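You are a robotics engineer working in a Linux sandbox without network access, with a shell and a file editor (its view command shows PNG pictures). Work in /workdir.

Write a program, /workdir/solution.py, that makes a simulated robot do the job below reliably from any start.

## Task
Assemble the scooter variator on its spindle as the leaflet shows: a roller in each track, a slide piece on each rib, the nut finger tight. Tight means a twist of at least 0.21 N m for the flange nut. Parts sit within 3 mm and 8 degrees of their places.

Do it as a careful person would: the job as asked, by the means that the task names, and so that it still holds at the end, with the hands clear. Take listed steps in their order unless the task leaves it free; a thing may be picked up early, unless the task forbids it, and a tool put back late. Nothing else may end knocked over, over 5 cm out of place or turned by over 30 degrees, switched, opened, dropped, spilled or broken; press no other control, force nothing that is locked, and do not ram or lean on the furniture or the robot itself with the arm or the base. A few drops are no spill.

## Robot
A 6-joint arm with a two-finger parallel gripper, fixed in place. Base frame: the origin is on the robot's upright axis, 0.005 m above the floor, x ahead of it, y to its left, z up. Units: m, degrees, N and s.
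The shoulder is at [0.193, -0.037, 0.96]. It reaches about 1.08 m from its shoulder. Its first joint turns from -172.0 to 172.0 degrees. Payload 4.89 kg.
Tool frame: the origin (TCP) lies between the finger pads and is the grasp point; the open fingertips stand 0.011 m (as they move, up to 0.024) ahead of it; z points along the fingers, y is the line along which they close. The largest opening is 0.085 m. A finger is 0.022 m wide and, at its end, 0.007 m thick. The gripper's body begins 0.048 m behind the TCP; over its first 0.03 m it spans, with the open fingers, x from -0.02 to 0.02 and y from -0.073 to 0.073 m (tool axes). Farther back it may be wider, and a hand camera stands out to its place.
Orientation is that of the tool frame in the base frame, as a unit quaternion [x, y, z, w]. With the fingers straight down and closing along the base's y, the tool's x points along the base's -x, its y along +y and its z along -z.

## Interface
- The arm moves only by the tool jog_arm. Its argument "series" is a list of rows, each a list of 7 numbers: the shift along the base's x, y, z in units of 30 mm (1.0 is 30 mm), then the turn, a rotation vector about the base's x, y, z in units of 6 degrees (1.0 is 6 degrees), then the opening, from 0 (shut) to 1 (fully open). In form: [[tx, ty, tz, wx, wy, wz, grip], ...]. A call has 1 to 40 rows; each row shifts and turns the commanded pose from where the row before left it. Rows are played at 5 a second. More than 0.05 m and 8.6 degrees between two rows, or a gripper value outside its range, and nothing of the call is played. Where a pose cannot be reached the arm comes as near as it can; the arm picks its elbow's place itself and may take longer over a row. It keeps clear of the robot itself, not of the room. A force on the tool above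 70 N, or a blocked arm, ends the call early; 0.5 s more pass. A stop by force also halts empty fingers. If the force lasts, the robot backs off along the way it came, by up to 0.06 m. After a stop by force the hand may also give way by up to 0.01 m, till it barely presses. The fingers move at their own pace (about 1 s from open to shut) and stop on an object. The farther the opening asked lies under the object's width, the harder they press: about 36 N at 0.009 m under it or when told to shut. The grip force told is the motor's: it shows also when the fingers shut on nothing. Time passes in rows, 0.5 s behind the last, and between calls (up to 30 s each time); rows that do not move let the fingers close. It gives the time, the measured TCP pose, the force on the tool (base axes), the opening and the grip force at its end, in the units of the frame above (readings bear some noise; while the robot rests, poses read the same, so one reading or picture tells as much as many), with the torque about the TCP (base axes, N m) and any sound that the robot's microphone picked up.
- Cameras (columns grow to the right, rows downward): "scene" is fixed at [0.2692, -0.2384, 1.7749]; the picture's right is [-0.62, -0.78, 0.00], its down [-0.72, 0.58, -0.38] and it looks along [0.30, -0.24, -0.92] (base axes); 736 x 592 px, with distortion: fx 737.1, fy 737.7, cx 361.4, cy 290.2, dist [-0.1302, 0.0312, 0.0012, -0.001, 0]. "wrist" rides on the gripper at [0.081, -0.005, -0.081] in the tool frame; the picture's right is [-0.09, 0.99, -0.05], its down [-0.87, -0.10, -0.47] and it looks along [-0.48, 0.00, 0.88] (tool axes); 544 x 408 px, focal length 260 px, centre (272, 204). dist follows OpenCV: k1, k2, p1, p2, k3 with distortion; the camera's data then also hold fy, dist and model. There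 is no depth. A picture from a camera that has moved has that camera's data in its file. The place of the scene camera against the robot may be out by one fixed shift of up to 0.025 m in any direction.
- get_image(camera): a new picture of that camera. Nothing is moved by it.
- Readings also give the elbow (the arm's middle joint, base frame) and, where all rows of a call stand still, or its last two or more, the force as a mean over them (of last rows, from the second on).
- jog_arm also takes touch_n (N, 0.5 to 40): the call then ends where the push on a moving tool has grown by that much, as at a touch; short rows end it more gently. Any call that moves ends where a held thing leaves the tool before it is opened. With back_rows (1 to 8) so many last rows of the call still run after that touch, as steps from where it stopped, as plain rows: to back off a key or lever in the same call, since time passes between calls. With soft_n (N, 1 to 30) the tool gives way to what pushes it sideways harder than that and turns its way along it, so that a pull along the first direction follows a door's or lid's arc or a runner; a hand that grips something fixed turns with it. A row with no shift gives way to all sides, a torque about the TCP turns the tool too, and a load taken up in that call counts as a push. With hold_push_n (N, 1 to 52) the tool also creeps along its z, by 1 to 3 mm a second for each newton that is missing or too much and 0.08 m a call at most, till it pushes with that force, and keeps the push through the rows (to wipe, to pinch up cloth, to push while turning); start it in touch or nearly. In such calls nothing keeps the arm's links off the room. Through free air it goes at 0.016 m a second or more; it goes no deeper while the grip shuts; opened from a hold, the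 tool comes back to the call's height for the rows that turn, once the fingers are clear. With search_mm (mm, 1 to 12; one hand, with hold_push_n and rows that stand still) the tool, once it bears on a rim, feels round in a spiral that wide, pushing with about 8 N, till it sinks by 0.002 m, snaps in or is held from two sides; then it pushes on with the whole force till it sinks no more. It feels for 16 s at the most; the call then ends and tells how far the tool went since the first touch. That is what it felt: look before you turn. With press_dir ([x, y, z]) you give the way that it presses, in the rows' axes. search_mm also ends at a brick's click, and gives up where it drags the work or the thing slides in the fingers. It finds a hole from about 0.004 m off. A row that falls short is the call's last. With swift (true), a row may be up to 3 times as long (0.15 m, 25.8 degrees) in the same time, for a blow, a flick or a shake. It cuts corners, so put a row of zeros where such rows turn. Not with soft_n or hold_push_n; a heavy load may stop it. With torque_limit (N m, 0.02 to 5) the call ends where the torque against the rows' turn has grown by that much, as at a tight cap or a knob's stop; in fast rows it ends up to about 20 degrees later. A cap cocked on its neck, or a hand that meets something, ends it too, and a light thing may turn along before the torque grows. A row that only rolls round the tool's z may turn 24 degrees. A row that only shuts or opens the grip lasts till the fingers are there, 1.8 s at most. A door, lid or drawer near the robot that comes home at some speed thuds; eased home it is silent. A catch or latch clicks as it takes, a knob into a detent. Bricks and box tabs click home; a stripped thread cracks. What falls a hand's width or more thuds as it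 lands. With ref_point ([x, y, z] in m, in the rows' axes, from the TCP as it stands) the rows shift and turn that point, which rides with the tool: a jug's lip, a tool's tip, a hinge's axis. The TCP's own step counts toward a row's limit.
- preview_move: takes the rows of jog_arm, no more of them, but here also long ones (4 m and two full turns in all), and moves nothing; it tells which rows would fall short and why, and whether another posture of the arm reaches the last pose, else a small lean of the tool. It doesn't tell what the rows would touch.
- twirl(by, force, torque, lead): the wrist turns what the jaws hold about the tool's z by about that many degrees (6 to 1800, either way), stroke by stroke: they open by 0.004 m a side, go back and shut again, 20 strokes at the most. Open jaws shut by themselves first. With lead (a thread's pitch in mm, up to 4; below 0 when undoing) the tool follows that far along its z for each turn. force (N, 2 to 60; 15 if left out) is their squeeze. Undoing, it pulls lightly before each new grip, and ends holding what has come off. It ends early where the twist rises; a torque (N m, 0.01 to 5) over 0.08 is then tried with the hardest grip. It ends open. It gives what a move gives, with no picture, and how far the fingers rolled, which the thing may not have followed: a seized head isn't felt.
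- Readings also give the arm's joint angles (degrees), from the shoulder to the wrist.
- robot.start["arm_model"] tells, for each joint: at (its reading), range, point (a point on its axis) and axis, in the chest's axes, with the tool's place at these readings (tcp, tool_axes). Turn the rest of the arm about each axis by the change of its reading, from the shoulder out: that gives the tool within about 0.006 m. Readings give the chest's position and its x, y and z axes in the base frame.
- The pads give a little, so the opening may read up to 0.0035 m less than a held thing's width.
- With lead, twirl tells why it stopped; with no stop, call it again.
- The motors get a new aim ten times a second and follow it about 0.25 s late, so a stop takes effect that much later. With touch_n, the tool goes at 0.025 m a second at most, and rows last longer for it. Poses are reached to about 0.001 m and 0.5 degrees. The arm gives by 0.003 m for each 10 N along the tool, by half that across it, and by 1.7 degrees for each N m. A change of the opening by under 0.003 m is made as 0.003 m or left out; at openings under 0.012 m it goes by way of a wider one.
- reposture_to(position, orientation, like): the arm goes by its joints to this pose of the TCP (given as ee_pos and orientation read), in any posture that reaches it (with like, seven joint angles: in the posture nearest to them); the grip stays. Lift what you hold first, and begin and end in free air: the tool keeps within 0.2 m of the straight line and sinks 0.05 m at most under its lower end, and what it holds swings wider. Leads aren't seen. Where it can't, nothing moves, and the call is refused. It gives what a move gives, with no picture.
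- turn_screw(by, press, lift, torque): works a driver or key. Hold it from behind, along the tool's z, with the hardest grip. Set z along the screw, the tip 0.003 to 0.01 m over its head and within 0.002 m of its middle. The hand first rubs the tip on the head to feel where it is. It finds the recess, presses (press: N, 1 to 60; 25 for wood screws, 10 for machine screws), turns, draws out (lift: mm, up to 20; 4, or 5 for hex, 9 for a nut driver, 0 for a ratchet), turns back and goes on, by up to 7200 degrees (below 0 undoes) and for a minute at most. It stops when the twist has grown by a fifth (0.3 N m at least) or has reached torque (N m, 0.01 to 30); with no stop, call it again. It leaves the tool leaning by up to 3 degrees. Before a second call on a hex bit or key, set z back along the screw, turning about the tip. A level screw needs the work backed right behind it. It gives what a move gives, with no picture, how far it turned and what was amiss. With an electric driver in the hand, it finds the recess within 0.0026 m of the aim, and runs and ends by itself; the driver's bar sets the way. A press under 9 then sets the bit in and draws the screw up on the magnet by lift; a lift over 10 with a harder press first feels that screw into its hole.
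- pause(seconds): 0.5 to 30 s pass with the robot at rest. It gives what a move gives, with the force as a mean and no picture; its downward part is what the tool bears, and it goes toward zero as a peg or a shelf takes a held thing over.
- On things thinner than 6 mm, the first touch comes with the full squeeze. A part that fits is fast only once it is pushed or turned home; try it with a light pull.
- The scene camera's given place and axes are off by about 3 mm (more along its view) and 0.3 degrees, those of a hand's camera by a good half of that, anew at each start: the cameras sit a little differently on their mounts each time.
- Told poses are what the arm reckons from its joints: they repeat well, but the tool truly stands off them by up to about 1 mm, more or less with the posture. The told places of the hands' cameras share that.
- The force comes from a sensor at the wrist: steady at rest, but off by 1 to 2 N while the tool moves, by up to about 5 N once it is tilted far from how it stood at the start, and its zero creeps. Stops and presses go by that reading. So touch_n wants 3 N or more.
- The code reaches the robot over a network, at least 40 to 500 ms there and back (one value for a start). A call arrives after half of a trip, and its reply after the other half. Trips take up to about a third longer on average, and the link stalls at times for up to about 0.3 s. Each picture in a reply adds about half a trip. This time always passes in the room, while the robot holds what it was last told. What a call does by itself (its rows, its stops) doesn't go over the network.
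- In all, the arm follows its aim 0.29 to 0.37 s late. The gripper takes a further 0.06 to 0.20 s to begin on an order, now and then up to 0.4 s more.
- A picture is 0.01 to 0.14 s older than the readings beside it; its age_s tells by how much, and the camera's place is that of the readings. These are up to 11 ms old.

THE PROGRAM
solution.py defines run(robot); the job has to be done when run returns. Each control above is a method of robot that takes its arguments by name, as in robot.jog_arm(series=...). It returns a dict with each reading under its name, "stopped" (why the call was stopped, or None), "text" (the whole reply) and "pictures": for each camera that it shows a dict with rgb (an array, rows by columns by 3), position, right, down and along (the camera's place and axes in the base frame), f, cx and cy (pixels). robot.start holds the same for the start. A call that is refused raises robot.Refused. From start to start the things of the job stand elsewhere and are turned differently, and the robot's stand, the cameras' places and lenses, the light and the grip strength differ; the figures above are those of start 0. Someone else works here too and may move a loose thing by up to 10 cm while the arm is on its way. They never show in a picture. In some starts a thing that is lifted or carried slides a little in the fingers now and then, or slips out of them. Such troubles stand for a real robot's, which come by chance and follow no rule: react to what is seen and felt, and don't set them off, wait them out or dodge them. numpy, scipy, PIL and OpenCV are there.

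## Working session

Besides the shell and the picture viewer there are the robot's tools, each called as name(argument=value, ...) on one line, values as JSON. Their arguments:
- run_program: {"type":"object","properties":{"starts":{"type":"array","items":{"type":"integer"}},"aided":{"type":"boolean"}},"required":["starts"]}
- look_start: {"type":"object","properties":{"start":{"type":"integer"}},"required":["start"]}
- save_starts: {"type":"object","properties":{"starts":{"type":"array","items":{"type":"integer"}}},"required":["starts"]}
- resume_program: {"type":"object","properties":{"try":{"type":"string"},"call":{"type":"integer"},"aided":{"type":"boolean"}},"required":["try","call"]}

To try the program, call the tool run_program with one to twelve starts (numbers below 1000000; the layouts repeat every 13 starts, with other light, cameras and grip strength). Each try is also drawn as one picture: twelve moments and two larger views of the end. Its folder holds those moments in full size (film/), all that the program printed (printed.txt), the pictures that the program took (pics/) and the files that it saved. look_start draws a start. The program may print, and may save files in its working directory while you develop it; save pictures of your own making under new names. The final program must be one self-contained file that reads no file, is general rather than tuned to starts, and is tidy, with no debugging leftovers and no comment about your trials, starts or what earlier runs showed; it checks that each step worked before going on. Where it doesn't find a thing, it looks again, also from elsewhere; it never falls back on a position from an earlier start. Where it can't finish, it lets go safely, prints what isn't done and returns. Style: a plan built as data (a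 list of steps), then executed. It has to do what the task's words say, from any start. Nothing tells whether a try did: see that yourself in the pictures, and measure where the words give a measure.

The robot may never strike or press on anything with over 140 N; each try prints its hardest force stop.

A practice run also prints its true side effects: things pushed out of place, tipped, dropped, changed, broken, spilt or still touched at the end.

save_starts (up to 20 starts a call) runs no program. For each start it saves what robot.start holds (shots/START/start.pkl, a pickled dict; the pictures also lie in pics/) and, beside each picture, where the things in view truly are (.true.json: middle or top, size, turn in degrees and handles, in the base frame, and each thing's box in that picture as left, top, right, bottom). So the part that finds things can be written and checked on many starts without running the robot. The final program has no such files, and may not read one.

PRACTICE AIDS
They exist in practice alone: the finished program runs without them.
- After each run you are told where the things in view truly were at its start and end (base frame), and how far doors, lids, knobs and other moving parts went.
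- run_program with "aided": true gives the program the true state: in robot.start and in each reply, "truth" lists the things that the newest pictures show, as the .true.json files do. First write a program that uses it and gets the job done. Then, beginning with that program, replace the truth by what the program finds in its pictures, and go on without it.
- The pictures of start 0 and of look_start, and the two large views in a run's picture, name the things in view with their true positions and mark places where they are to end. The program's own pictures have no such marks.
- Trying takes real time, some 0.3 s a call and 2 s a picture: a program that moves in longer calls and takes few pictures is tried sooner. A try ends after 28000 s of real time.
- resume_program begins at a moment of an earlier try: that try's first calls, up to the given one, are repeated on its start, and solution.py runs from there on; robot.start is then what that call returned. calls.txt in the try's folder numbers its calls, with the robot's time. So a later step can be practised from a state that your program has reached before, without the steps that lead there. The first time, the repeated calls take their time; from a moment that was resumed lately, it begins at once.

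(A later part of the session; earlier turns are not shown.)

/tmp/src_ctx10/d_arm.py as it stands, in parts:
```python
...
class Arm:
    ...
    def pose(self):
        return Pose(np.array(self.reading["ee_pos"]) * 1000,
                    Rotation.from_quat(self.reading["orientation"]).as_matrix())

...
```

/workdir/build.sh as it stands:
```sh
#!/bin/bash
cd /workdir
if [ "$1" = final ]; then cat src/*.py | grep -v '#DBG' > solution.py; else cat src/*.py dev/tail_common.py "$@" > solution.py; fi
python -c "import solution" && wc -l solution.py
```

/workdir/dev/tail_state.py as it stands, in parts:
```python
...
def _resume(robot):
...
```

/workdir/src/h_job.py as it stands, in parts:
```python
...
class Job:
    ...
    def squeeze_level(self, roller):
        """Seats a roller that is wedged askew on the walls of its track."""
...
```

```bash
cd /workdir && cat dev/tail_state.py dev/tail_exp.py dev/tail_drop.py dev/tail_common.py
```

```text
_START = {'arm_model': {'at': [-11.02, -8.3, 0.0, 102.44, 94.17, 90.02, -11.01], 'range': [[-170.0, 170.0], [-95.0, 112.0], [0.0, 0.0], [2.0, 164.0], [-66.0, 273.0], [-170.0, 170.0], [-175.0, 175.0]], 'point': [[0.06, 0.0, 0.0], [0.0864, 0.1355, 0.0], [0.0864, 0.1355, 0.0], [0.0011, 0.0186, 0.4205], [0.3849, -0.0561, 0.3923], [0.4091, 0.0685, 0.3923], [0.5074, 0.0494, 0.2924]], 'axis': [[0.0, 0.0, 1.0], [0.1911, 0.9816, 0.0], [0.0, 0.0, 0.0], [0.1911, 0.9816, 0.0], [-0.1911, -0.9816, 0.0], [-0.9816, 0.1911, -0.0007], [0.0006, -0.0005, -1.0]], 'slides': [False, False, False, False, False, False, False], 'tcp': [0.5074, 0.0493, 0.1503], 'tool_axes': [[-1.0, 0.0001, -0.0006], [0.0001, 1.0, -0.0005], [0.0006, -0.0005, -1.0]]}, 'chest position': [-0.0003, -0.0001, 0.96], 'ee_pos': [0.5073, 0.0493, 1.1103], 'orientation': [0.0,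 1.0, 0.0, 0.0], 'opening': 0.0852, 'clock': 0.0, 'pictures': {'wrist': {'position': [0.4302, 0.0452, 1.1971], 'right': [-0.0782, 0.996, -0.0433], 'down': [0.8689, 0.0894, 0.4868], 'along': [0.4888, 0.0005, -0.8724], 'f': 217.9, 'cx': 272.0, 'cy': 204.0, 'age_s': 0.029}}}
_BASE = [[692.7549672956376, -440.38837203918933, 734.8903541355238], [[-0.8036872187964028, 0.5950519761400703, -5.9245439066716425e-06], [-0.595051976082203, -0.8036872188091843, -9.133659894519523e-06], [-1.0196482584710176e-05, -3.815194158974152e-06, 0.9999999999407383]], 1.008071960194166]
_MOUNT = [[75.94340152531996, -6.219739109093623, -83.1312529515766], [[0.07776081834925658, -0.8681254795667828, -0.49021567381775666], [0.9962104592633992, 0.08687503805185748, 0.004177154258067625], [0.038961211273025216, -0.4886828004855827, 0.8715911567505186]]]
def _resume(robot):
    class R:
        start = _START
        def __getattr__(self, k): return getattr(robot, k)
    job = Job(R(), Counter(step.arguments[0] for step in PLAN if step.action is Job.fit_part)); _JOB.append(job)
    arm = job.arm; arm.mount = Pose(_MOUNT[0], np.array(_MOUNT[1]))
    arm.call('jog_arm', series=[[0, 0, 1, 0, 0, 0, 1]] * 2)
    base = Part(BASE, Pose(_BASE[0], np.array(_BASE[1])), _BASE[2]); job.spindle = base.pose
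    views = job.overview(job.survey_poses(base.pose))
    b = job.bench = Bench(base, views); job.hand = Handler(arm, b)
    b.fitted.append(Part(BUSH, job.bush_seats()[0], b.scale))
    b.fitted.append(Part(PULLEY, job.pulley_seats()[0], b.scale))
    job.follow_stack(views, span=60)
    return job, views
def _see(job, tag):
    """All six tracks: how each roller lies, in its track's frame."""
    b = job.bench; pulley, = b.mounted(PULLEY)
    views = job.hand.look_closely(pulley, job.arm.links.facing(job.arm.aim), (25, 0))
    job.follow_stack(views, span=30)
    out = []
    for seat in job.roller_seats():
        part = Part(ROLLER, seat, b.scale)
        guesses = [part] + [part.at(part.pose.shifted(UP * 2)).turned(turn(by)) for by in [part.pose.axes[:, 0] * by for by in (-90, -50, -35, 35, 50)] + [UP * 90]]
        seen = best_fit(guesses, views, 3, b.stack(), keep=5, **LOOSE)
        fr = Pose(pulley.pose.p, turn(UP * seat.yaw)); a = seen.pose.axes[:, 2] @ fr.axes; a = a * np.sign(a[2])
        out.append(seen)
        if abs(a[1]) < 0.97 and seen.quality > 0.3: _b.print(tag, views[0].index, 'track %.0f' % seat.yaw, 'q %.2f' % seen.quality, fr.to_local(seen.pose.p), a)
    _mark(tag, pulley, views)
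    return out
def _press(job, r, tilt=22, swing_by=0, opening=54):
    arm = job.arm; seat = nearest_seat(job.roller_seats(), r.pose); outward, _, across = seat.axes.T
    across = across * np.sign(r.pose.axes[:, 2] @ across * r.pose.axes[2, 2])
    lean = turn(np.cross(outward, across) * swing_by) @ turn(np.cross(outward, UP) * tilt)
    corner = seat.p - outward * 1.5 + across * 7.6 - UP * 1.7
    at = corner + lean @ (outward * PAD_HALF - across * opening / 2 + UP * tip_reach(opening))
    tool = min((Pose(at, lean @ downward(seat.yaw + by)) for by in (0, 180)), key=lambda p: abs(arm.links.roll(p)))
    F = np.c_[outward, across, UP]
    _b.print('  room', job.hand.room(tool, job.hand.shape(opening), job.bench.obstacles()), job.hand.allows(tool, job.bench.obstacles()))
    job.hand.travel(tool.shifted(UP * HOVER), opening); arm.grip(opening)
    arm.settle(tool.shifted(UP * 24), 0.3)
    for f in (4, 4):
        arm.lower(tool.p[2] - 2, f)
        _b.print('  down', (arm.pose.p - tool.p) @ F, arm.reading['ft_force'] @ F)
    _mark('down', r, [arm.look()])
    arm.move(arm.aim.shifted(1.0 * UP), pace=1); arm.grip(opening - 8); arm.move(rest=5); _b.print('  width %.1f' % arm.opening)
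    _b.print('  aside', (arm.pose.p - tool.p) @ F, arm.reading['ft_force'] @ F)
    _mark('aside', r, [arm.look()])
    arm.grip(opening); arm.move(tool.shifted(UP * 12), tool.shifted(UP * HOVER), pace=3, touch_n=15)
def _run(robot):
    job, views = _resume(robot); arm = job.arm
    for n in range(2):
        bad = [r for r in _see(job, 'look %d' % n) if r.quality > 0.5 and 0.25 < abs(r.pose.axes[2, 2]) < 0.94]
        if not bad or n == 1: break
        for r in bad: _press(job, r)
_travel = Handler.travel; _hover = Job.hover; _DROPPED = set(); _RNG = []
def _dropping_hover(self, seats, height, outward=0):
    seat = _hover(self, seats, height, outward); arm = self.arm
    if not _RNG: _RNG.append(np.random.default_rng(int(self.bench.scale * 1e6)))
    rng = _RNG[0]; n = len(self.bench.fitted); kind = self.hand.held.kind
    if n not in _DROPPED:
        _DROPPED.add(n)
        if rng.random() < DROP.get(kind, 0):
            out = heading(rng.uniform(0, 360) if kind.centred else seat.yaw + rng.uniform(-90, 90)) * rng.choice([0, 0, 0, 10, 25, 50])
            arm.move(arm.aim.shifted(out + UP * 2))
            print('DROP again', kind.name, out.round(), len(VIEWS))
            asked = arm.asked_opening; arm.grip(arm.opening + 5); arm.grip(asked); self.hand.check_load()
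    return seat
Job.hover = _dropping_hover
DROP = {BUSH: .5, PULLEY: .35, ROLLER: .2, PLATE: .5, SLIDER: .4, WASHER: .7, NUT: .9}

# ---------------------------------------------------------------- DEV ONLY
import pickle as _pickle, time as _time, traceback as _tb
np.set_printoptions(suppress=True, linewidth=170, precision=2)
VIEWS = []
_look = Arm.look
def _logged_look(self):
    v = _look(self); v.index = len(VIEWS)
    VIEWS.append(dict(rgb=cv2.imencode('.png', v.rgb)[1], f=float(v.focal[0]), told=(v.told.p, v.told.axes), tool=(v.tool.p, v.tool.axes), opening=self.opening,
                      mount=(self.mount.p, self.mount.axes), clock=self.reading['clock'], truth=self.reading.get('truth')))
    return v
Arm.look = _logged_look
def _dump(**extra):
    _pickle.dump(dict(views=VIEWS, **extra), open('views.pkl', 'wb'))
_JOB = []; MARKS = []; _SETTLE = []
def _mark(tag, part, views):
    MARKS.append((tag, part.kind.name, part.pose.p, part.pose.axes, part.scale, part.quality, [v.index for v in views]))
def _after_survey(job): pass
_run = run
import builtins as _b
_LOG = []
def print(*a):
    _LOG.append(' '.join(str(x) for x in a))
    if len(a) == 1 and ('Stopped' in str(a[0]) or 'again' in str(a[0])): _b.print(*a)
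def run(robot):
    t = _time.time()
    try:
        _run(robot)
    except Exception:
        _LOG.append(_tb.format_exc()); _b.print(_tb.format_exc()[-300:])
    finally:
        job = _JOB[0]; b = job.bench.base if job.bench else None
        _dump(truth=robot.start.get('truth'), marks=MARKS, mount=(job.arm.mount.p, job.arm.mount.axes), **(dict(base=(b.pose.p, b.pose.axes, b.scale)) if b else {}))
        _LOG.append('real %.0f s, cpu %.0f s' % (_time.time() - t, _time.process_time()))
        open('log.txt', 'w').write('\n'.join(_LOG) + '\n')
_ASIDE = [0] * 99
_call = Arm.call
_KEYS = set()
def _logged_call(self, control, aim=None, **a):
    r = _call(self, control, aim, **a)
    if not _KEYS: _KEYS.update(self.reading); _KEYS.update(['mean force', 'fingers rolled', 'strokes', 'truth', 'pictures'])
    for k in [k for k in set(self.reading) - _KEYS if not k.startswith(('stop', 'twirl'))]: print('   NOTE', k, str(self.reading[k])[:120], self.reading['clock'])
    if r and 'as much as was asked' not in r and control != 'twirl': print('   STOP', r[:110], self.reading['clock'])
    return r
Arm.call = _logged_call
def _cand(*a): pass
```

```bash
cd /workdir && cp dev/tail_exp.py dev/tail_exp_old.py && cat > dev/tail_exp.py <<'EOF'
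def _run(robot):
    job, views = _resume(robot); arm = job.arm
    for n in range(3):
        bad = [r for r in _see(job, 'look %d' % n) if r.quality > 0.5 and 0.25 < abs(r.pose.axes[2, 2]) < 0.94]
        if not bad or n == 2: break
        for r in bad: job.squeeze_level(r)
EOF
./build.sh dev/tail_state.py dev/tail_exp.py && cat src/f_grips.py src/d_arm.py
```

```text
2314 solution.py


# ------------------------------------------------------------------ grips

# Tilts of the hand about the line along which it closes; the camera's side sinks at those below zero.
# Taken at one end of this range and set down at the other, a part tips onto its next face.
TILTS = (-35, -20, -10, 0, 10, 20, 33, 48)
SHIFTS = (0, -4, 4, -7, 7)


def slot_evidence(slider, views, screens):
    """How plainly the views show the dark slot where this pose has it: at +x and underneath.

    A face that is seen without it counts against the pose.
    """
    hx, _, hz = SLIDER_HALF
    faces = ((EX, [[hx, 0, z] for z in np.linspace(1.2 - hz, SLOT_TOP - 1.2, 6)]),
             (-UP, [[x, 0, -hz] for x in np.linspace(-1.5, hx - 1, 6)]))
    evidence = 0.0
    for normal, marks in faces:
        darkness, weight = 0.0, 0.15
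        for view in views:
            slot, *legs = (slider.pose.to_world((marks + EY * y) * slider.scale) for y in (0, -3.2, 3.2))
            facing = unit(view.camera.p - slot[0]) @ slider.pose.axes @ normal
            if facing > 0.3 and view.shows(slot).all() and not hidden(slot, view.camera.p, screens).any():
                light = np.minimum(*(view.colours(leg).mean(1) for leg in legs))
                darkness += facing ** 2 * (0.88 - min(1, np.mean(view.colours(slot).mean(1) / (light + 1))))
                weight += facing ** 2
        evidence += darkness / weight
    return evidence


def lies_right(part):
    """Whether the part lies on the face on which it is fitted."""
    upward = part.upmost() @ part.pose.axes[:, 2]
    if part.kind is ROLLER:
        return abs(upward) < 0.5
    return (abs(upward) if part.kind in (BUSH, WASHER) else upward) > 0.5


def squared(held):
    """A part in the tool frame, as the pads set it straight when they close on its flat sides."""
    if held.kind is ROLLER:
        outward = -EX * np.copysign(1, held.pose.p[0])
        return held.at(Pose(held.pose.p, np.c_[outward, -UP, np.cross(UP, outward)]))
    if held.kind is SLIDER:
        return held.turned(swing(held.pose.axes[:, 1], EY * np.sign(held.pose.axes[1, 1])))
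    return held


@dataclass
class Grip:
    cost: float
    axes: np.ndarray          # of the tool
    shift: float              # of the pads' middle from the part's, along the tool's x
    bite: float               # how far the fingertips go down over the part
    up: np.ndarray            # the direction in the part that is to be up when it is set down
    final: bool               # whether the part can be fitted from this grip
    give: float               # how much higher the fingers may stay if something is in their way
    tool: Pose = None
    opening: float = None     # on the way down
    out: np.ndarray = None    # the sideways shift before the part can be lifted


def washer_grips(washer):
    """So thin a part is pinched with both fingertips on the ground, best beside what it leans on."""
    whole = WASHER.bite + (washer.levelled().foot() - washer.foot()) / washer.scale
    return [Grip(abs(shift) + cost, downward(yaw), shift, bite, UP, True, 1.2)
            for yaw in range(0, 360, 5) for shift in (*SHIFTS, -9, 9)
            for bite, cost in ((whole, 0), (WASHER.bite, 12))]


def corner_grips(part):
    """The last resort in a tight place: the pads' corners pinch a small part, however it lies.

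    The lower corners reach into a hollow, the upper ones under the disc.
    """
    lower = itertools.product([1], (-35, 45), (4, 2, 0), (0, -2.5, 2.5))
    upper = itertools.product([-1], (-17, -12, 20), (2, 0, -1.5), (0, -2.5, 2.5, -4.5, 4.5))
    half, grips = np.ptp(part.solids()[-1].rims() @ part.upmost()) / 2, []
    for yaw, (corner, tilt, depth, aside) in itertools.product(range(0, 360, 10), [*lower, *upper]):
        axes = downward(yaw) @ turn(EY * tilt)
        x, _, z = (heading(yaw) * aside - UP * depth) @ axes
        grips.append(Grip(330 - 30 * corner - 10 * depth + 4 * abs(aside), axes,
                          x + corner * np.copysign(PAD_HALF, axes[2, 0]), (half + z) / part.scale, UP, False, 1.0))
    return [] if part.kind.large else grips


def levelling_grips(roller, seat):
    """Tool poses and openings for a roller that is askew in its track, the squarest first.

    The corner of one pad pushes its raised end in, just over the wall; the other pad holds the rim from outside.
    """
    outward, _, across = seat.axes.T
    across = across * np.sign(roller.pose.axes[:, 2] @ across * roller.pose.axes[2, 2])
    for skew, lean, opening, tilt, inward, yaw in itertools.product(
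            (0, 10, 20, 30), (0, 10), range(52, 72, 2), (22, 15, 30), (1.5, 3), (0, 180)):
        slant = (turn(np.cross(across, UP) * lean) @ turn(np.cross(across, outward) * skew)
                 @ turn(np.cross(outward, UP) * tilt))
        corner = seat.p + (across * 7.6 - outward * inward - UP * 0.6) * roller.scale
        yield Pose(corner + slant @ (outward * PAD_HALF - across * opening / 2 + UP * tip_reach(opening)),
                   slant @ downward(seat.yaw + yaw)), opening


def grip_options(part):
    """Ways to hold a part: to fit it, to tip it onto another face, or just to move it."""
    def give(bite):
        return min(0.7 * (bite - 3), 7)

    kind, up, axis = part.kind, part.upmost(), part.pose.axes[:, 2]
    level, on_end, right = swing(UP, up), abs(up @ axis) > 0.5, lies_right(part)
    square = bearing(level.T @ (part.pose.axes[:, 0] if on_end else axis))
    options, rims = washer_grips(part) if kind is WASHER else [], part.solids()[-1].rims()
    for yaw, tilt in itertools.product(range(0, 360, 15), TILTS):
        skew, crosswise = 0.0, False
        if kind is NUT and on_end:
            skew = abs(wrap(yaw - 90, 60))
        elif kind is SLIDER or not on_end:
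            skew = abs(wrap(yaw, 90))
            crosswise = (abs(wrap(yaw, 180)) > 45) != (kind is ROLLER)
        plumb = downward(square + yaw)
        axes = level @ plumb @ turn(EY * tilt)
        cost, then_up = 0.5 * skew + 0.4 * abs(90 - angle_between(axes[:, 1], UP)), up
        if right:
            cost += 0.4 * abs(tilt)
            if not (skew or crosswise or kind is WASHER) and (kind is ROLLER or not tilt):
                options += [Grip(cost, axes, shift, kind.bite, up, True, give(kind.bite))
                            for shift in {kind.offset, -kind.offset}]
            cost += 30
        elif tilt in (TILTS[0], TILTS[-1]):
            sideways = swing(plumb[:, 1], axes[:, 1])
            axes = sideways @ plumb @ turn(EY * tilt)
            then_up = turn(axes[:, 1] * np.copysign(np.ptp(TILTS), tilt)) @ sideways @ UP
            upright = abs(then_up @ axis) if kind in (BUSH, WASHER) else then_up @ axis
            if not on_end and (upright < 0.7 or skew > 15):
                continue
            cost += skew
        else:
            cost += 0.4 * abs(tilt) + 40 + 10 * crosswise
        bite = kind.bite if right and not (tilt or kind is ROLLER) else np.ptp(rims @ up) / 2 + 3.5
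        options += [Grip(cost + 1.2 * abs(shift), axes, shift, bite, then_up, False, give(bite)) for shift in SHIFTS]
    return options + corner_grips(part)


def placed_grip(part, grip, gap, obstacles, out):
    """The grip with the tool's pose and opening, as deep as the obstacles allow, or None.

    The fingers have to be free to draw the part out by that shift, or past it to one side.
    """
    rims, axes = part.solids()[-1].rims(), grip.axes
    opening = np.ptp((rims if lies_right(part) else part.hull()) @ axes[:, 1]) + 2 * gap
    depth = grip.bite * part.scale - np.ptp(rims @ part.upmost()) / 2
    tool = Pose(rims.mean(0) + axes @ [grip.shift, 0, depth - tip_reach(np.ptp(rims @ axes[:, 1]))], axes)
    fingers = tool.to_world(np.vstack([finger_points(opening), swept_tips(opening, opening - 2 * gap)]))
    spare = 0.05 if part.kind is WASHER and grip.final else 0.9
    for lift in np.linspace(0, grip.give, 7):
        room = clearance(fingers + UP * lift, obstacles, 2)
        for by in (0, 25, -25, 45, -45) if room >= spare else ():
            way = turn(UP * by) @ out / np.cos(np.radians(by))
            if all(clearance(fingers + UP * lift + way * t, obstacles, 2) >= spare for t in (0.5, 1)):
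                return replace(grip, tool=tool.shifted(UP * lift), opening=opening, out=way,
                               final=grip.final and (part.kind is WASHER or not way.any()))
        if room + grip.give - lift < spare:
            break
    return None


# ------------------------------------------------------------------ the arm

ROW_SHIFT, ROW_TURN = 30.0, 6.0       # the units of a row
MAX_ROWS, MAX_ROLL = 40, 168.0


class Links:
    """What the arm can reach, from the joint model given at the start."""

    def __init__(self, start):
        model = start["arm_model"]
        point, axis = np.array(model["point"]) * 1000, np.array(model["axis"])
        self.shoulder = point[0] + np.array(start["chest position"]) * 1000
        self.length = sum(np.linalg.norm(np.cross(point[b] - point[a], axis[1])) for a, b in ((1, 3), (3, 4)))
        self.aside = (point[6] - point[0]) @ axis[1]
        self.wrist = abs((point[6] - point[5]) @ axis[5])
        self.hand = (np.array(model["tcp"]) * 1000 - point[5]) @ axis[6]

    def facing(self, tool):
        """The first joint's angle."""
        centre = tool.p - self.hand * tool.axes[:, 2] - self.shoulder
        return bearing(centre) - np.degrees(np.arcsin(min(1, self.aside / np.hypot(*centre[:2]))))

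    def roll(self, tool):
        """How far the last joint stands from the middle of its range."""
        return wrap(lean_and_yaw(tool.axes)[1] - self.facing(tool))

    def wrist_joints(self, tool):
        """The centres of the three wrist joints, from the hand to the forearm."""
        z, side = tool.axes[:, 2], heading(self.facing(tool) + 90)
        return tool.p - np.cumsum([self.hand * z, self.wrist * unit(np.cross(z, side)), self.aside * side], 0)

    def wrist_points(self, tool):
        """Points along the axes of the wrist's housings."""
        joints = self.wrist_joints(tool)
        ways = unit(np.diff(joints, axis=0, prepend=[tool.p]))
        return np.vstack([joints + 18 * ways, joints - 45 * ways])

    def slack(self, tool):
        """How much farther the arm could stretch."""
        return self.length - np.linalg.norm(self.wrist_joints(tool)[-1] - self.shoulder)

    def reaches(self, tool):
        return self.slack(tool) > 8 and abs(self.roll(tool)) < MAX_ROLL

    def nearest(self, tool):
        """The pose, drawn toward the robot and turned until it is within reach."""
        while self.slack(tool) < 10 and apart(tool.p, self.shoulder) > 300:
            tool = tool.shifted(3 * heading(bearing(self.shoulder - tool.p)))
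        roll = self.roll(tool)
        return Pose(tool.p, tool.axes @ turn(UP * (roll - np.clip(roll, -MAX_ROLL, MAX_ROLL))))


class Arm:
    """The arm with its gripper and its hand camera."""

    def __init__(self, robot):
        self.robot, self.links = robot, Links(robot.start)
        self.reading = robot.start
        self.home = self.aim = self.pose
        self.asked_opening, self.trail, self.slipped = FULL_OPENING, [], False
        self.told_mount = self.pose.inverse() @ camera_pose(robot.start["pictures"]["wrist"])
        self.mount = self.told_mount.shifted(0)

    @property
    def pose(self):
        return Pose(np.array(self.reading["ee_pos"]) * 1000,
                    Rotation.from_quat(self.reading["orientation"]).as_matrix())

    @property
    def opening(self):
        return float(np.clip(self.reading["opening"] * 1000, 0, FULL_OPENING))

    @property
    def holds(self):
        """Whether what the fingers took still keeps them from closing as far as they were asked to."""
        return self.opening > self.asked_opening + 1.8 and not self.slipped

    def call(self, control, aim=None, **arguments):
        """Runs one of the robot's controls; returns why it stopped early, if it did.

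        The arm lands with some scatter round the commanded pose, so each reading corrects
        what is known of that pose only in part.
        """
        self.reading = getattr(self.robot, control)(**arguments)
        self.aim = self.pose
        self.slipped |= "left the tool" in (self.reading["stopped"] or "")
        if aim is not None and not self.reading["stopped"]:
            shift, twist = self.aim.p - aim.p, rotvec_of(self.aim.axes @ aim.axes.T)
            if np.linalg.norm(shift) < 1.5 and np.linalg.norm(twist) < 1:
                self.aim = Pose(aim.p + 0.3 * shift, turn(0.3 * twist) @ aim.axes)
        return self.reading["stopped"]

    def _row(self, shift=(0, 0, 0), rotvec=(0, 0, 0)):
        return [*(float(s / ROW_SHIFT) for s in shift), *(float(r / ROW_TURN) for r in rotvec),
                float(np.clip(self.asked_opening / FULL_OPENING, 0, 1))]

    def way(self, start, goal, pace):
        """Poses a row apart along a straight line, with the hand turning the way that its last joint allows."""
        (lean, yaw), (end_lean, _) = lean_and_yaw(start.axes), lean_and_yaw(goal.axes)
        links = self.links
        spin = wrap(links.facing(goal) - links.facing(start)) + links.roll(goal) - links.roll(start)
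        count = 1 + int(max(np.linalg.norm(goal.p - start.p) / pace,
                            (abs(spin) + np.linalg.norm(end_lean - lean)) / min(pace, 8.4)))
        poses = [Pose(start.p + (goal.p - start.p) * t,
                      turn(lean + (end_lean - lean) * t) @ downward(yaw + spin * t))
                 for t in np.linspace(0, 1, count + 1)]
        poses[1:-1] = [pose if links.slack(pose) > 4 else links.nearest(pose) for pose in poses[1:-1]]
        return poses

    def move(self, *goals, opening=None, pace=40.0, rest=0, **limits):
        """Moves through the goals at pace millimetres or degrees a row; returns why it stopped early."""
        if opening is not None:
            self.asked_opening = opening
        poses = [self.aim]
        for goal in goals:
            poses += self.way(poses[-1], goal, pace)[1:]
        poses += poses[-1:] * rest
        self.trail = poses
        for first in range(0, len(poses) - 1, MAX_ROWS):
            leg = poses[first:first + MAX_ROWS + 1]
            rows = [self._row(b.p - a.p, rotvec_of(b.axes @ a.axes.T)) for a, b in zip(leg, leg[1:])]
            stopped = self.call("jog_arm", leg[-1], series=rows, **limits)
            if stopped:
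                return stopped
        return None

    def back_off(self):
        """Goes back a few rows along the way it came."""
        here = np.argmin([np.linalg.norm(pose.p - self.aim.p) + 100 * np.linalg.norm(pose.axes - self.aim.axes)
                          for pose in self.trail])
        self.move(*self.trail[max(here - 4, 0):max(here, 1)][::-1], pace=15)

    def lower(self, height, force=4.0, pace=2.5):
        """Sinks to that height, or until the hand or its load touches; returns the way left."""
        self.move(self.aim.shifted(UP * (height - self.aim.p[2])), pace=pace, touch_n=force)
        return float(self.pose.p[2] - height)

    def rise(self, by, pace=12.0):
        straight = self.aim.shifted(UP * min(by, 20))
        return self.move(straight, self.links.nearest(self.aim.shifted(UP * by)), pace=pace)

    def settle(self, goal, within):
        """Comes down to the goal, anew until the TCP stands within so much of it along the tool's x and y."""
        self.move(goal, pace=6)
        for attempt in range(10):
            if np.all(abs(goal.to_local(self.pose.p)[:2]) < np.add(within, 0.015 * attempt)):
                break
            self.move(goal.shifted(UP * 2), goal, pace=3)
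        _SETTLE.append(attempt)  #DBG

    def grip(self, opening):
        self.move(opening=opening, rest=2)
        self.slipped = False

    def twirl(self, torque, pitch):
        """Screws in what the fingers hold, for some strokes; returns why it stopped. It ends open."""
        stopped = self.call("twirl", by=1800, torque=torque, lead=pitch)
        self.asked_opening = self.opening
        return stopped

    def look(self):
        picture = self.robot.get_image(camera="wrist")["pictures"]["wrist"]
        seen_from = camera_pose(picture) @ self.told_mount.inverse()
        tool = Pose(0.7 * self.pose.p + 0.3 * seen_from.p, seen_from.axes)
        return View(picture, tool, self.mount, self.opening)
```

resume_program(try="041_start143", call=391, aided=true)

```text
start 143: the program ran to its end; ended at 848 s after 13 calls; force stops 0; side effects: none; picture: runs/054_start143/film.png
truly, at the start (base frame, m): steel drive bush middle [0.586, -0.378, 0.752], turned -45.0 degrees; sliding pulley middle [0.801, -0.302, 0.754], turned -142.0 degrees; green roller middle [0.571, -0.734, 0.743], turned 92.0 degrees; green roller middle [0.581, -0.429, 0.741], turned 68.0 degrees; green roller middle [0.639, -0.581, 0.743], turned -100.0 degrees; green roller middle [0.735, -0.324, 0.743], turned 19.0 degrees; green roller middle [0.464, -0.704, 0.743], turned 125.0 degrees; green roller middle [0.693, -0.295, 0.743], turned -176.0 degrees; gold ramp plate middle [0.845, -0.398, 0.742], turned -64.0 degrees; white slide piece middle [0.737, -0.534, 0.743], turned 177.0 degrees; white slide piece middle [0.662, -0.313, 0.743], turned 65.0 degrees; white slide piece middle [0.648, -0.28, 0.743], turned -17.0 degrees; black thrust washer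 middle [0.513, -0.529, 0.748], turned -158.0 degrees; flange nut middle [0.519, -0.37, 0.741], turned -50.0 degrees
truly, at the end (base frame, m): steel drive bush middle [0.693, -0.441, 0.79], turned -60.0 degrees; sliding pulley middle [0.693, -0.44, 0.793], turned -150.0 degrees; green roller middle [0.675, -0.43, 0.793], turned -29.0 degrees; green roller middle [0.434, -0.629, 0.743], turned -55.0 degrees; green roller middle [0.694, -0.462, 0.793], turned 91.0 degrees; green roller middle [0.711, -0.43, 0.794], turned 9.0 degrees; green roller middle [0.675, -0.452, 0.794], turned -77.0 degrees; green roller middle [0.801, -0.333, 0.743], turned 47.0 degrees; gold ramp plate middle [0.845, -0.398, 0.742], turned -64.0 degrees; white slide piece middle [0.737, -0.534, 0.743], turned 177.0 degrees; white slide piece middle [0.662, -0.313, 0.743], turned 65.0 degrees; black thrust washer middle [0.513, -0.529, 0.748], turned -158.0 degrees; flange nut middle [0.519, -0.37, 0.741], turned -50.0 degrees; scooter variator leaflet middle [0.844, -0.647, 0.875], turned -142.0 degrees; parts bin middle [1.208, -0.422, 0.857], turned -164.0 degrees
t call last):
  File "solution.py", line 2272, in run
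    _run(robot)
    ~~~~^^^^^^^
  File "solution.py", line 2312, in _run
    bad = [r for r in _see(job, 'look %d' % n) if r.quality > 0.5 and 0.25 < abs(r.pose.axes[2, 2]) < 0.94]
                      ^^^^
NameError: name '_see' is not defined
```

```bash
cd /workdir && grep -n "^def" dev/tail_state.py dev/tail_exp_old.py; python - <<'EOF'
s=open('dev/tail_exp_old.py').read()
a=s.index('def _see'); b=s.index('def _press')
t=open('dev/tail_exp.py').read()
open('dev/tail_exp.py','w').write(s[a:b]+t)
EOF
./build.sh dev/tail_state.py dev/tail_exp.py
```

```text
dev/tail_state.py:5:def _resume(robot):
dev/tail_exp_old.py:1:def _see(job, tag):
dev/tail_exp_old.py:16:def _press(job, r, tilt=22, swing_by=0, opening=54):
dev/tail_exp_old.py:35:def _run(robot):
2329 solution.py
```

resume_program(try="041_start143", call=391, aided=true)

```text
start 143: the program ran to its end; ended at 975 s after 66 calls; force stops 0; side effects: none; picture: runs/055_start143/film.png
truly, at the start (base frame, m): steel drive bush middle [0.586, -0.378, 0.752], turned -45.0 degrees; sliding pulley middle [0.801, -0.302, 0.754], turned -142.0 degrees; green roller middle [0.571, -0.734, 0.743], turned 92.0 degrees; green roller middle [0.581, -0.429, 0.741], turned 68.0 degrees; green roller middle [0.639, -0.581, 0.743], turned -100.0 degrees; green roller middle [0.735, -0.324, 0.743], turned 19.0 degrees; green roller middle [0.464, -0.704, 0.743], turned 125.0 degrees; green roller middle [0.693, -0.295, 0.743], turned -176.0 degrees; gold ramp plate middle [0.845, -0.398, 0.742], turned -64.0 degrees; white slide piece middle [0.737, -0.534, 0.743], turned 177.0 degrees; white slide piece middle [0.662, -0.313, 0.743], turned 65.0 degrees; white slide piece middle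 [0.648, -0.28, 0.743], turned -17.0 degrees; black thrust washer middle [0.513, -0.529, 0.748], turned -158.0 degrees; flange nut middle [0.519, -0.37, 0.741], turned -50.0 degrees
truly, at the end (base frame, m): steel drive bush middle [0.693, -0.441, 0.791], turned -64.0 degrees; sliding pulley middle [0.693, -0.441, 0.793], turned -155.0 degrees; green roller middle [0.675, -0.429, 0.793], turned -33.0 degrees; green roller middle [0.434, -0.629, 0.743], turned -55.0 degrees; green roller middle [0.691, -0.462, 0.793], turned 85.0 degrees; green roller middle [0.712, -0.432, 0.794], turned 2.0 degrees; green roller middle [0.674, -0.45, 0.794], turned -83.0 degrees; green roller middle [0.801, -0.333, 0.743], turned 47.0 degrees; gold ramp plate middle [0.845, -0.398, 0.742], turned -64.0 degrees; white slide piece middle [0.737, -0.534, 0.743], turned 177.0 degrees; white slide piece middle [0.662, -0.313, 0.743], turned 65.0 degrees; white slide piece middle [0.648, -0.28, 0.743], turned -17.0 degrees; black thrust washer middle [0.513, -0.529, 0.748], turned -158.0 degrees; scooter variator leaflet middle [0.844, -0.647, 0.875], turned -142.0 degrees
look 0 6 track -150 q 0.77 [21.16  0.27 19.58] [-0.   -0.67  0.74]
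look 0 6 track 30 q 0.72 [21.4  -0.14 20.4 ] [0.03 0.78 0.62]
look 1 8 track -150 q 0.74 [21.47  0.13 19.76] [-0.02 -0.65  0.76]
look 1 8 track 30 q 0.69 [21.68 -0.04 19.56] [-0.02  0.66  0.75]
look 2 10 track -154 q 0.76 [21.08  0.07 20.46] [ 0.01 -0.66  0.75]
look 2 10 track 26 q 0.69 [21.55 -0.03 19.74] [-0.01  0.66  0.76]
```

```bash
cd /workdir && cat runs/055_start143/log.txt | tail -40
```

```text
     pulley [-0.81 -0.29] -5.9 q 0.47
     pulley [-0.62 -0.22] -6.0 q 0.65
  squeeze level roll -109 slack 103 52 [-0. -0. -1.] [ 0.37 -0.93  0.  ]
    down [-0.75  0.1   0.31] [-0.6, -0.1, 0.2]
    width 46.0 [-0.02  4.5  -1.12] [1.3, -3.7, 7.3]
  squeeze level roll 81 slack 163 52 [-0.  0. -1.] [ 0.37 -0.93 -0.  ]
    down [ 0.3   0.4  -0.57] [1.2, 1.5, 2.4]
    width 44.9 [0.75 6.7  1.44] [3.4, 0.3, 12.1]
     pulley [0.2  0.02] -6.6 q 0.65
  squeeze level roll -110 slack 102 52 [-0. -0. -1.] [ 0.37 -0.93  0.  ]
    down [-0.39  0.7  -0.06] [-0.4, -0.2, 0.2]
    width 45.6 [ 0.08  4.4  -1.06] [0.1, -3.0, 7.1]
  squeeze level roll 80 slack 163 52 [-0.  0. -1.] [ 0.37 -0.93 -0.  ]
    down [0.37 0.6  0.45] [0.8, 0.5, 1.6]
    width 45.6 [0.71 4.7  0.65] [3.8, 0.6, 8.8]
     pulley [0.14 0.18] -11.0 q 0.64
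real 93 s, cpu 7 s
```

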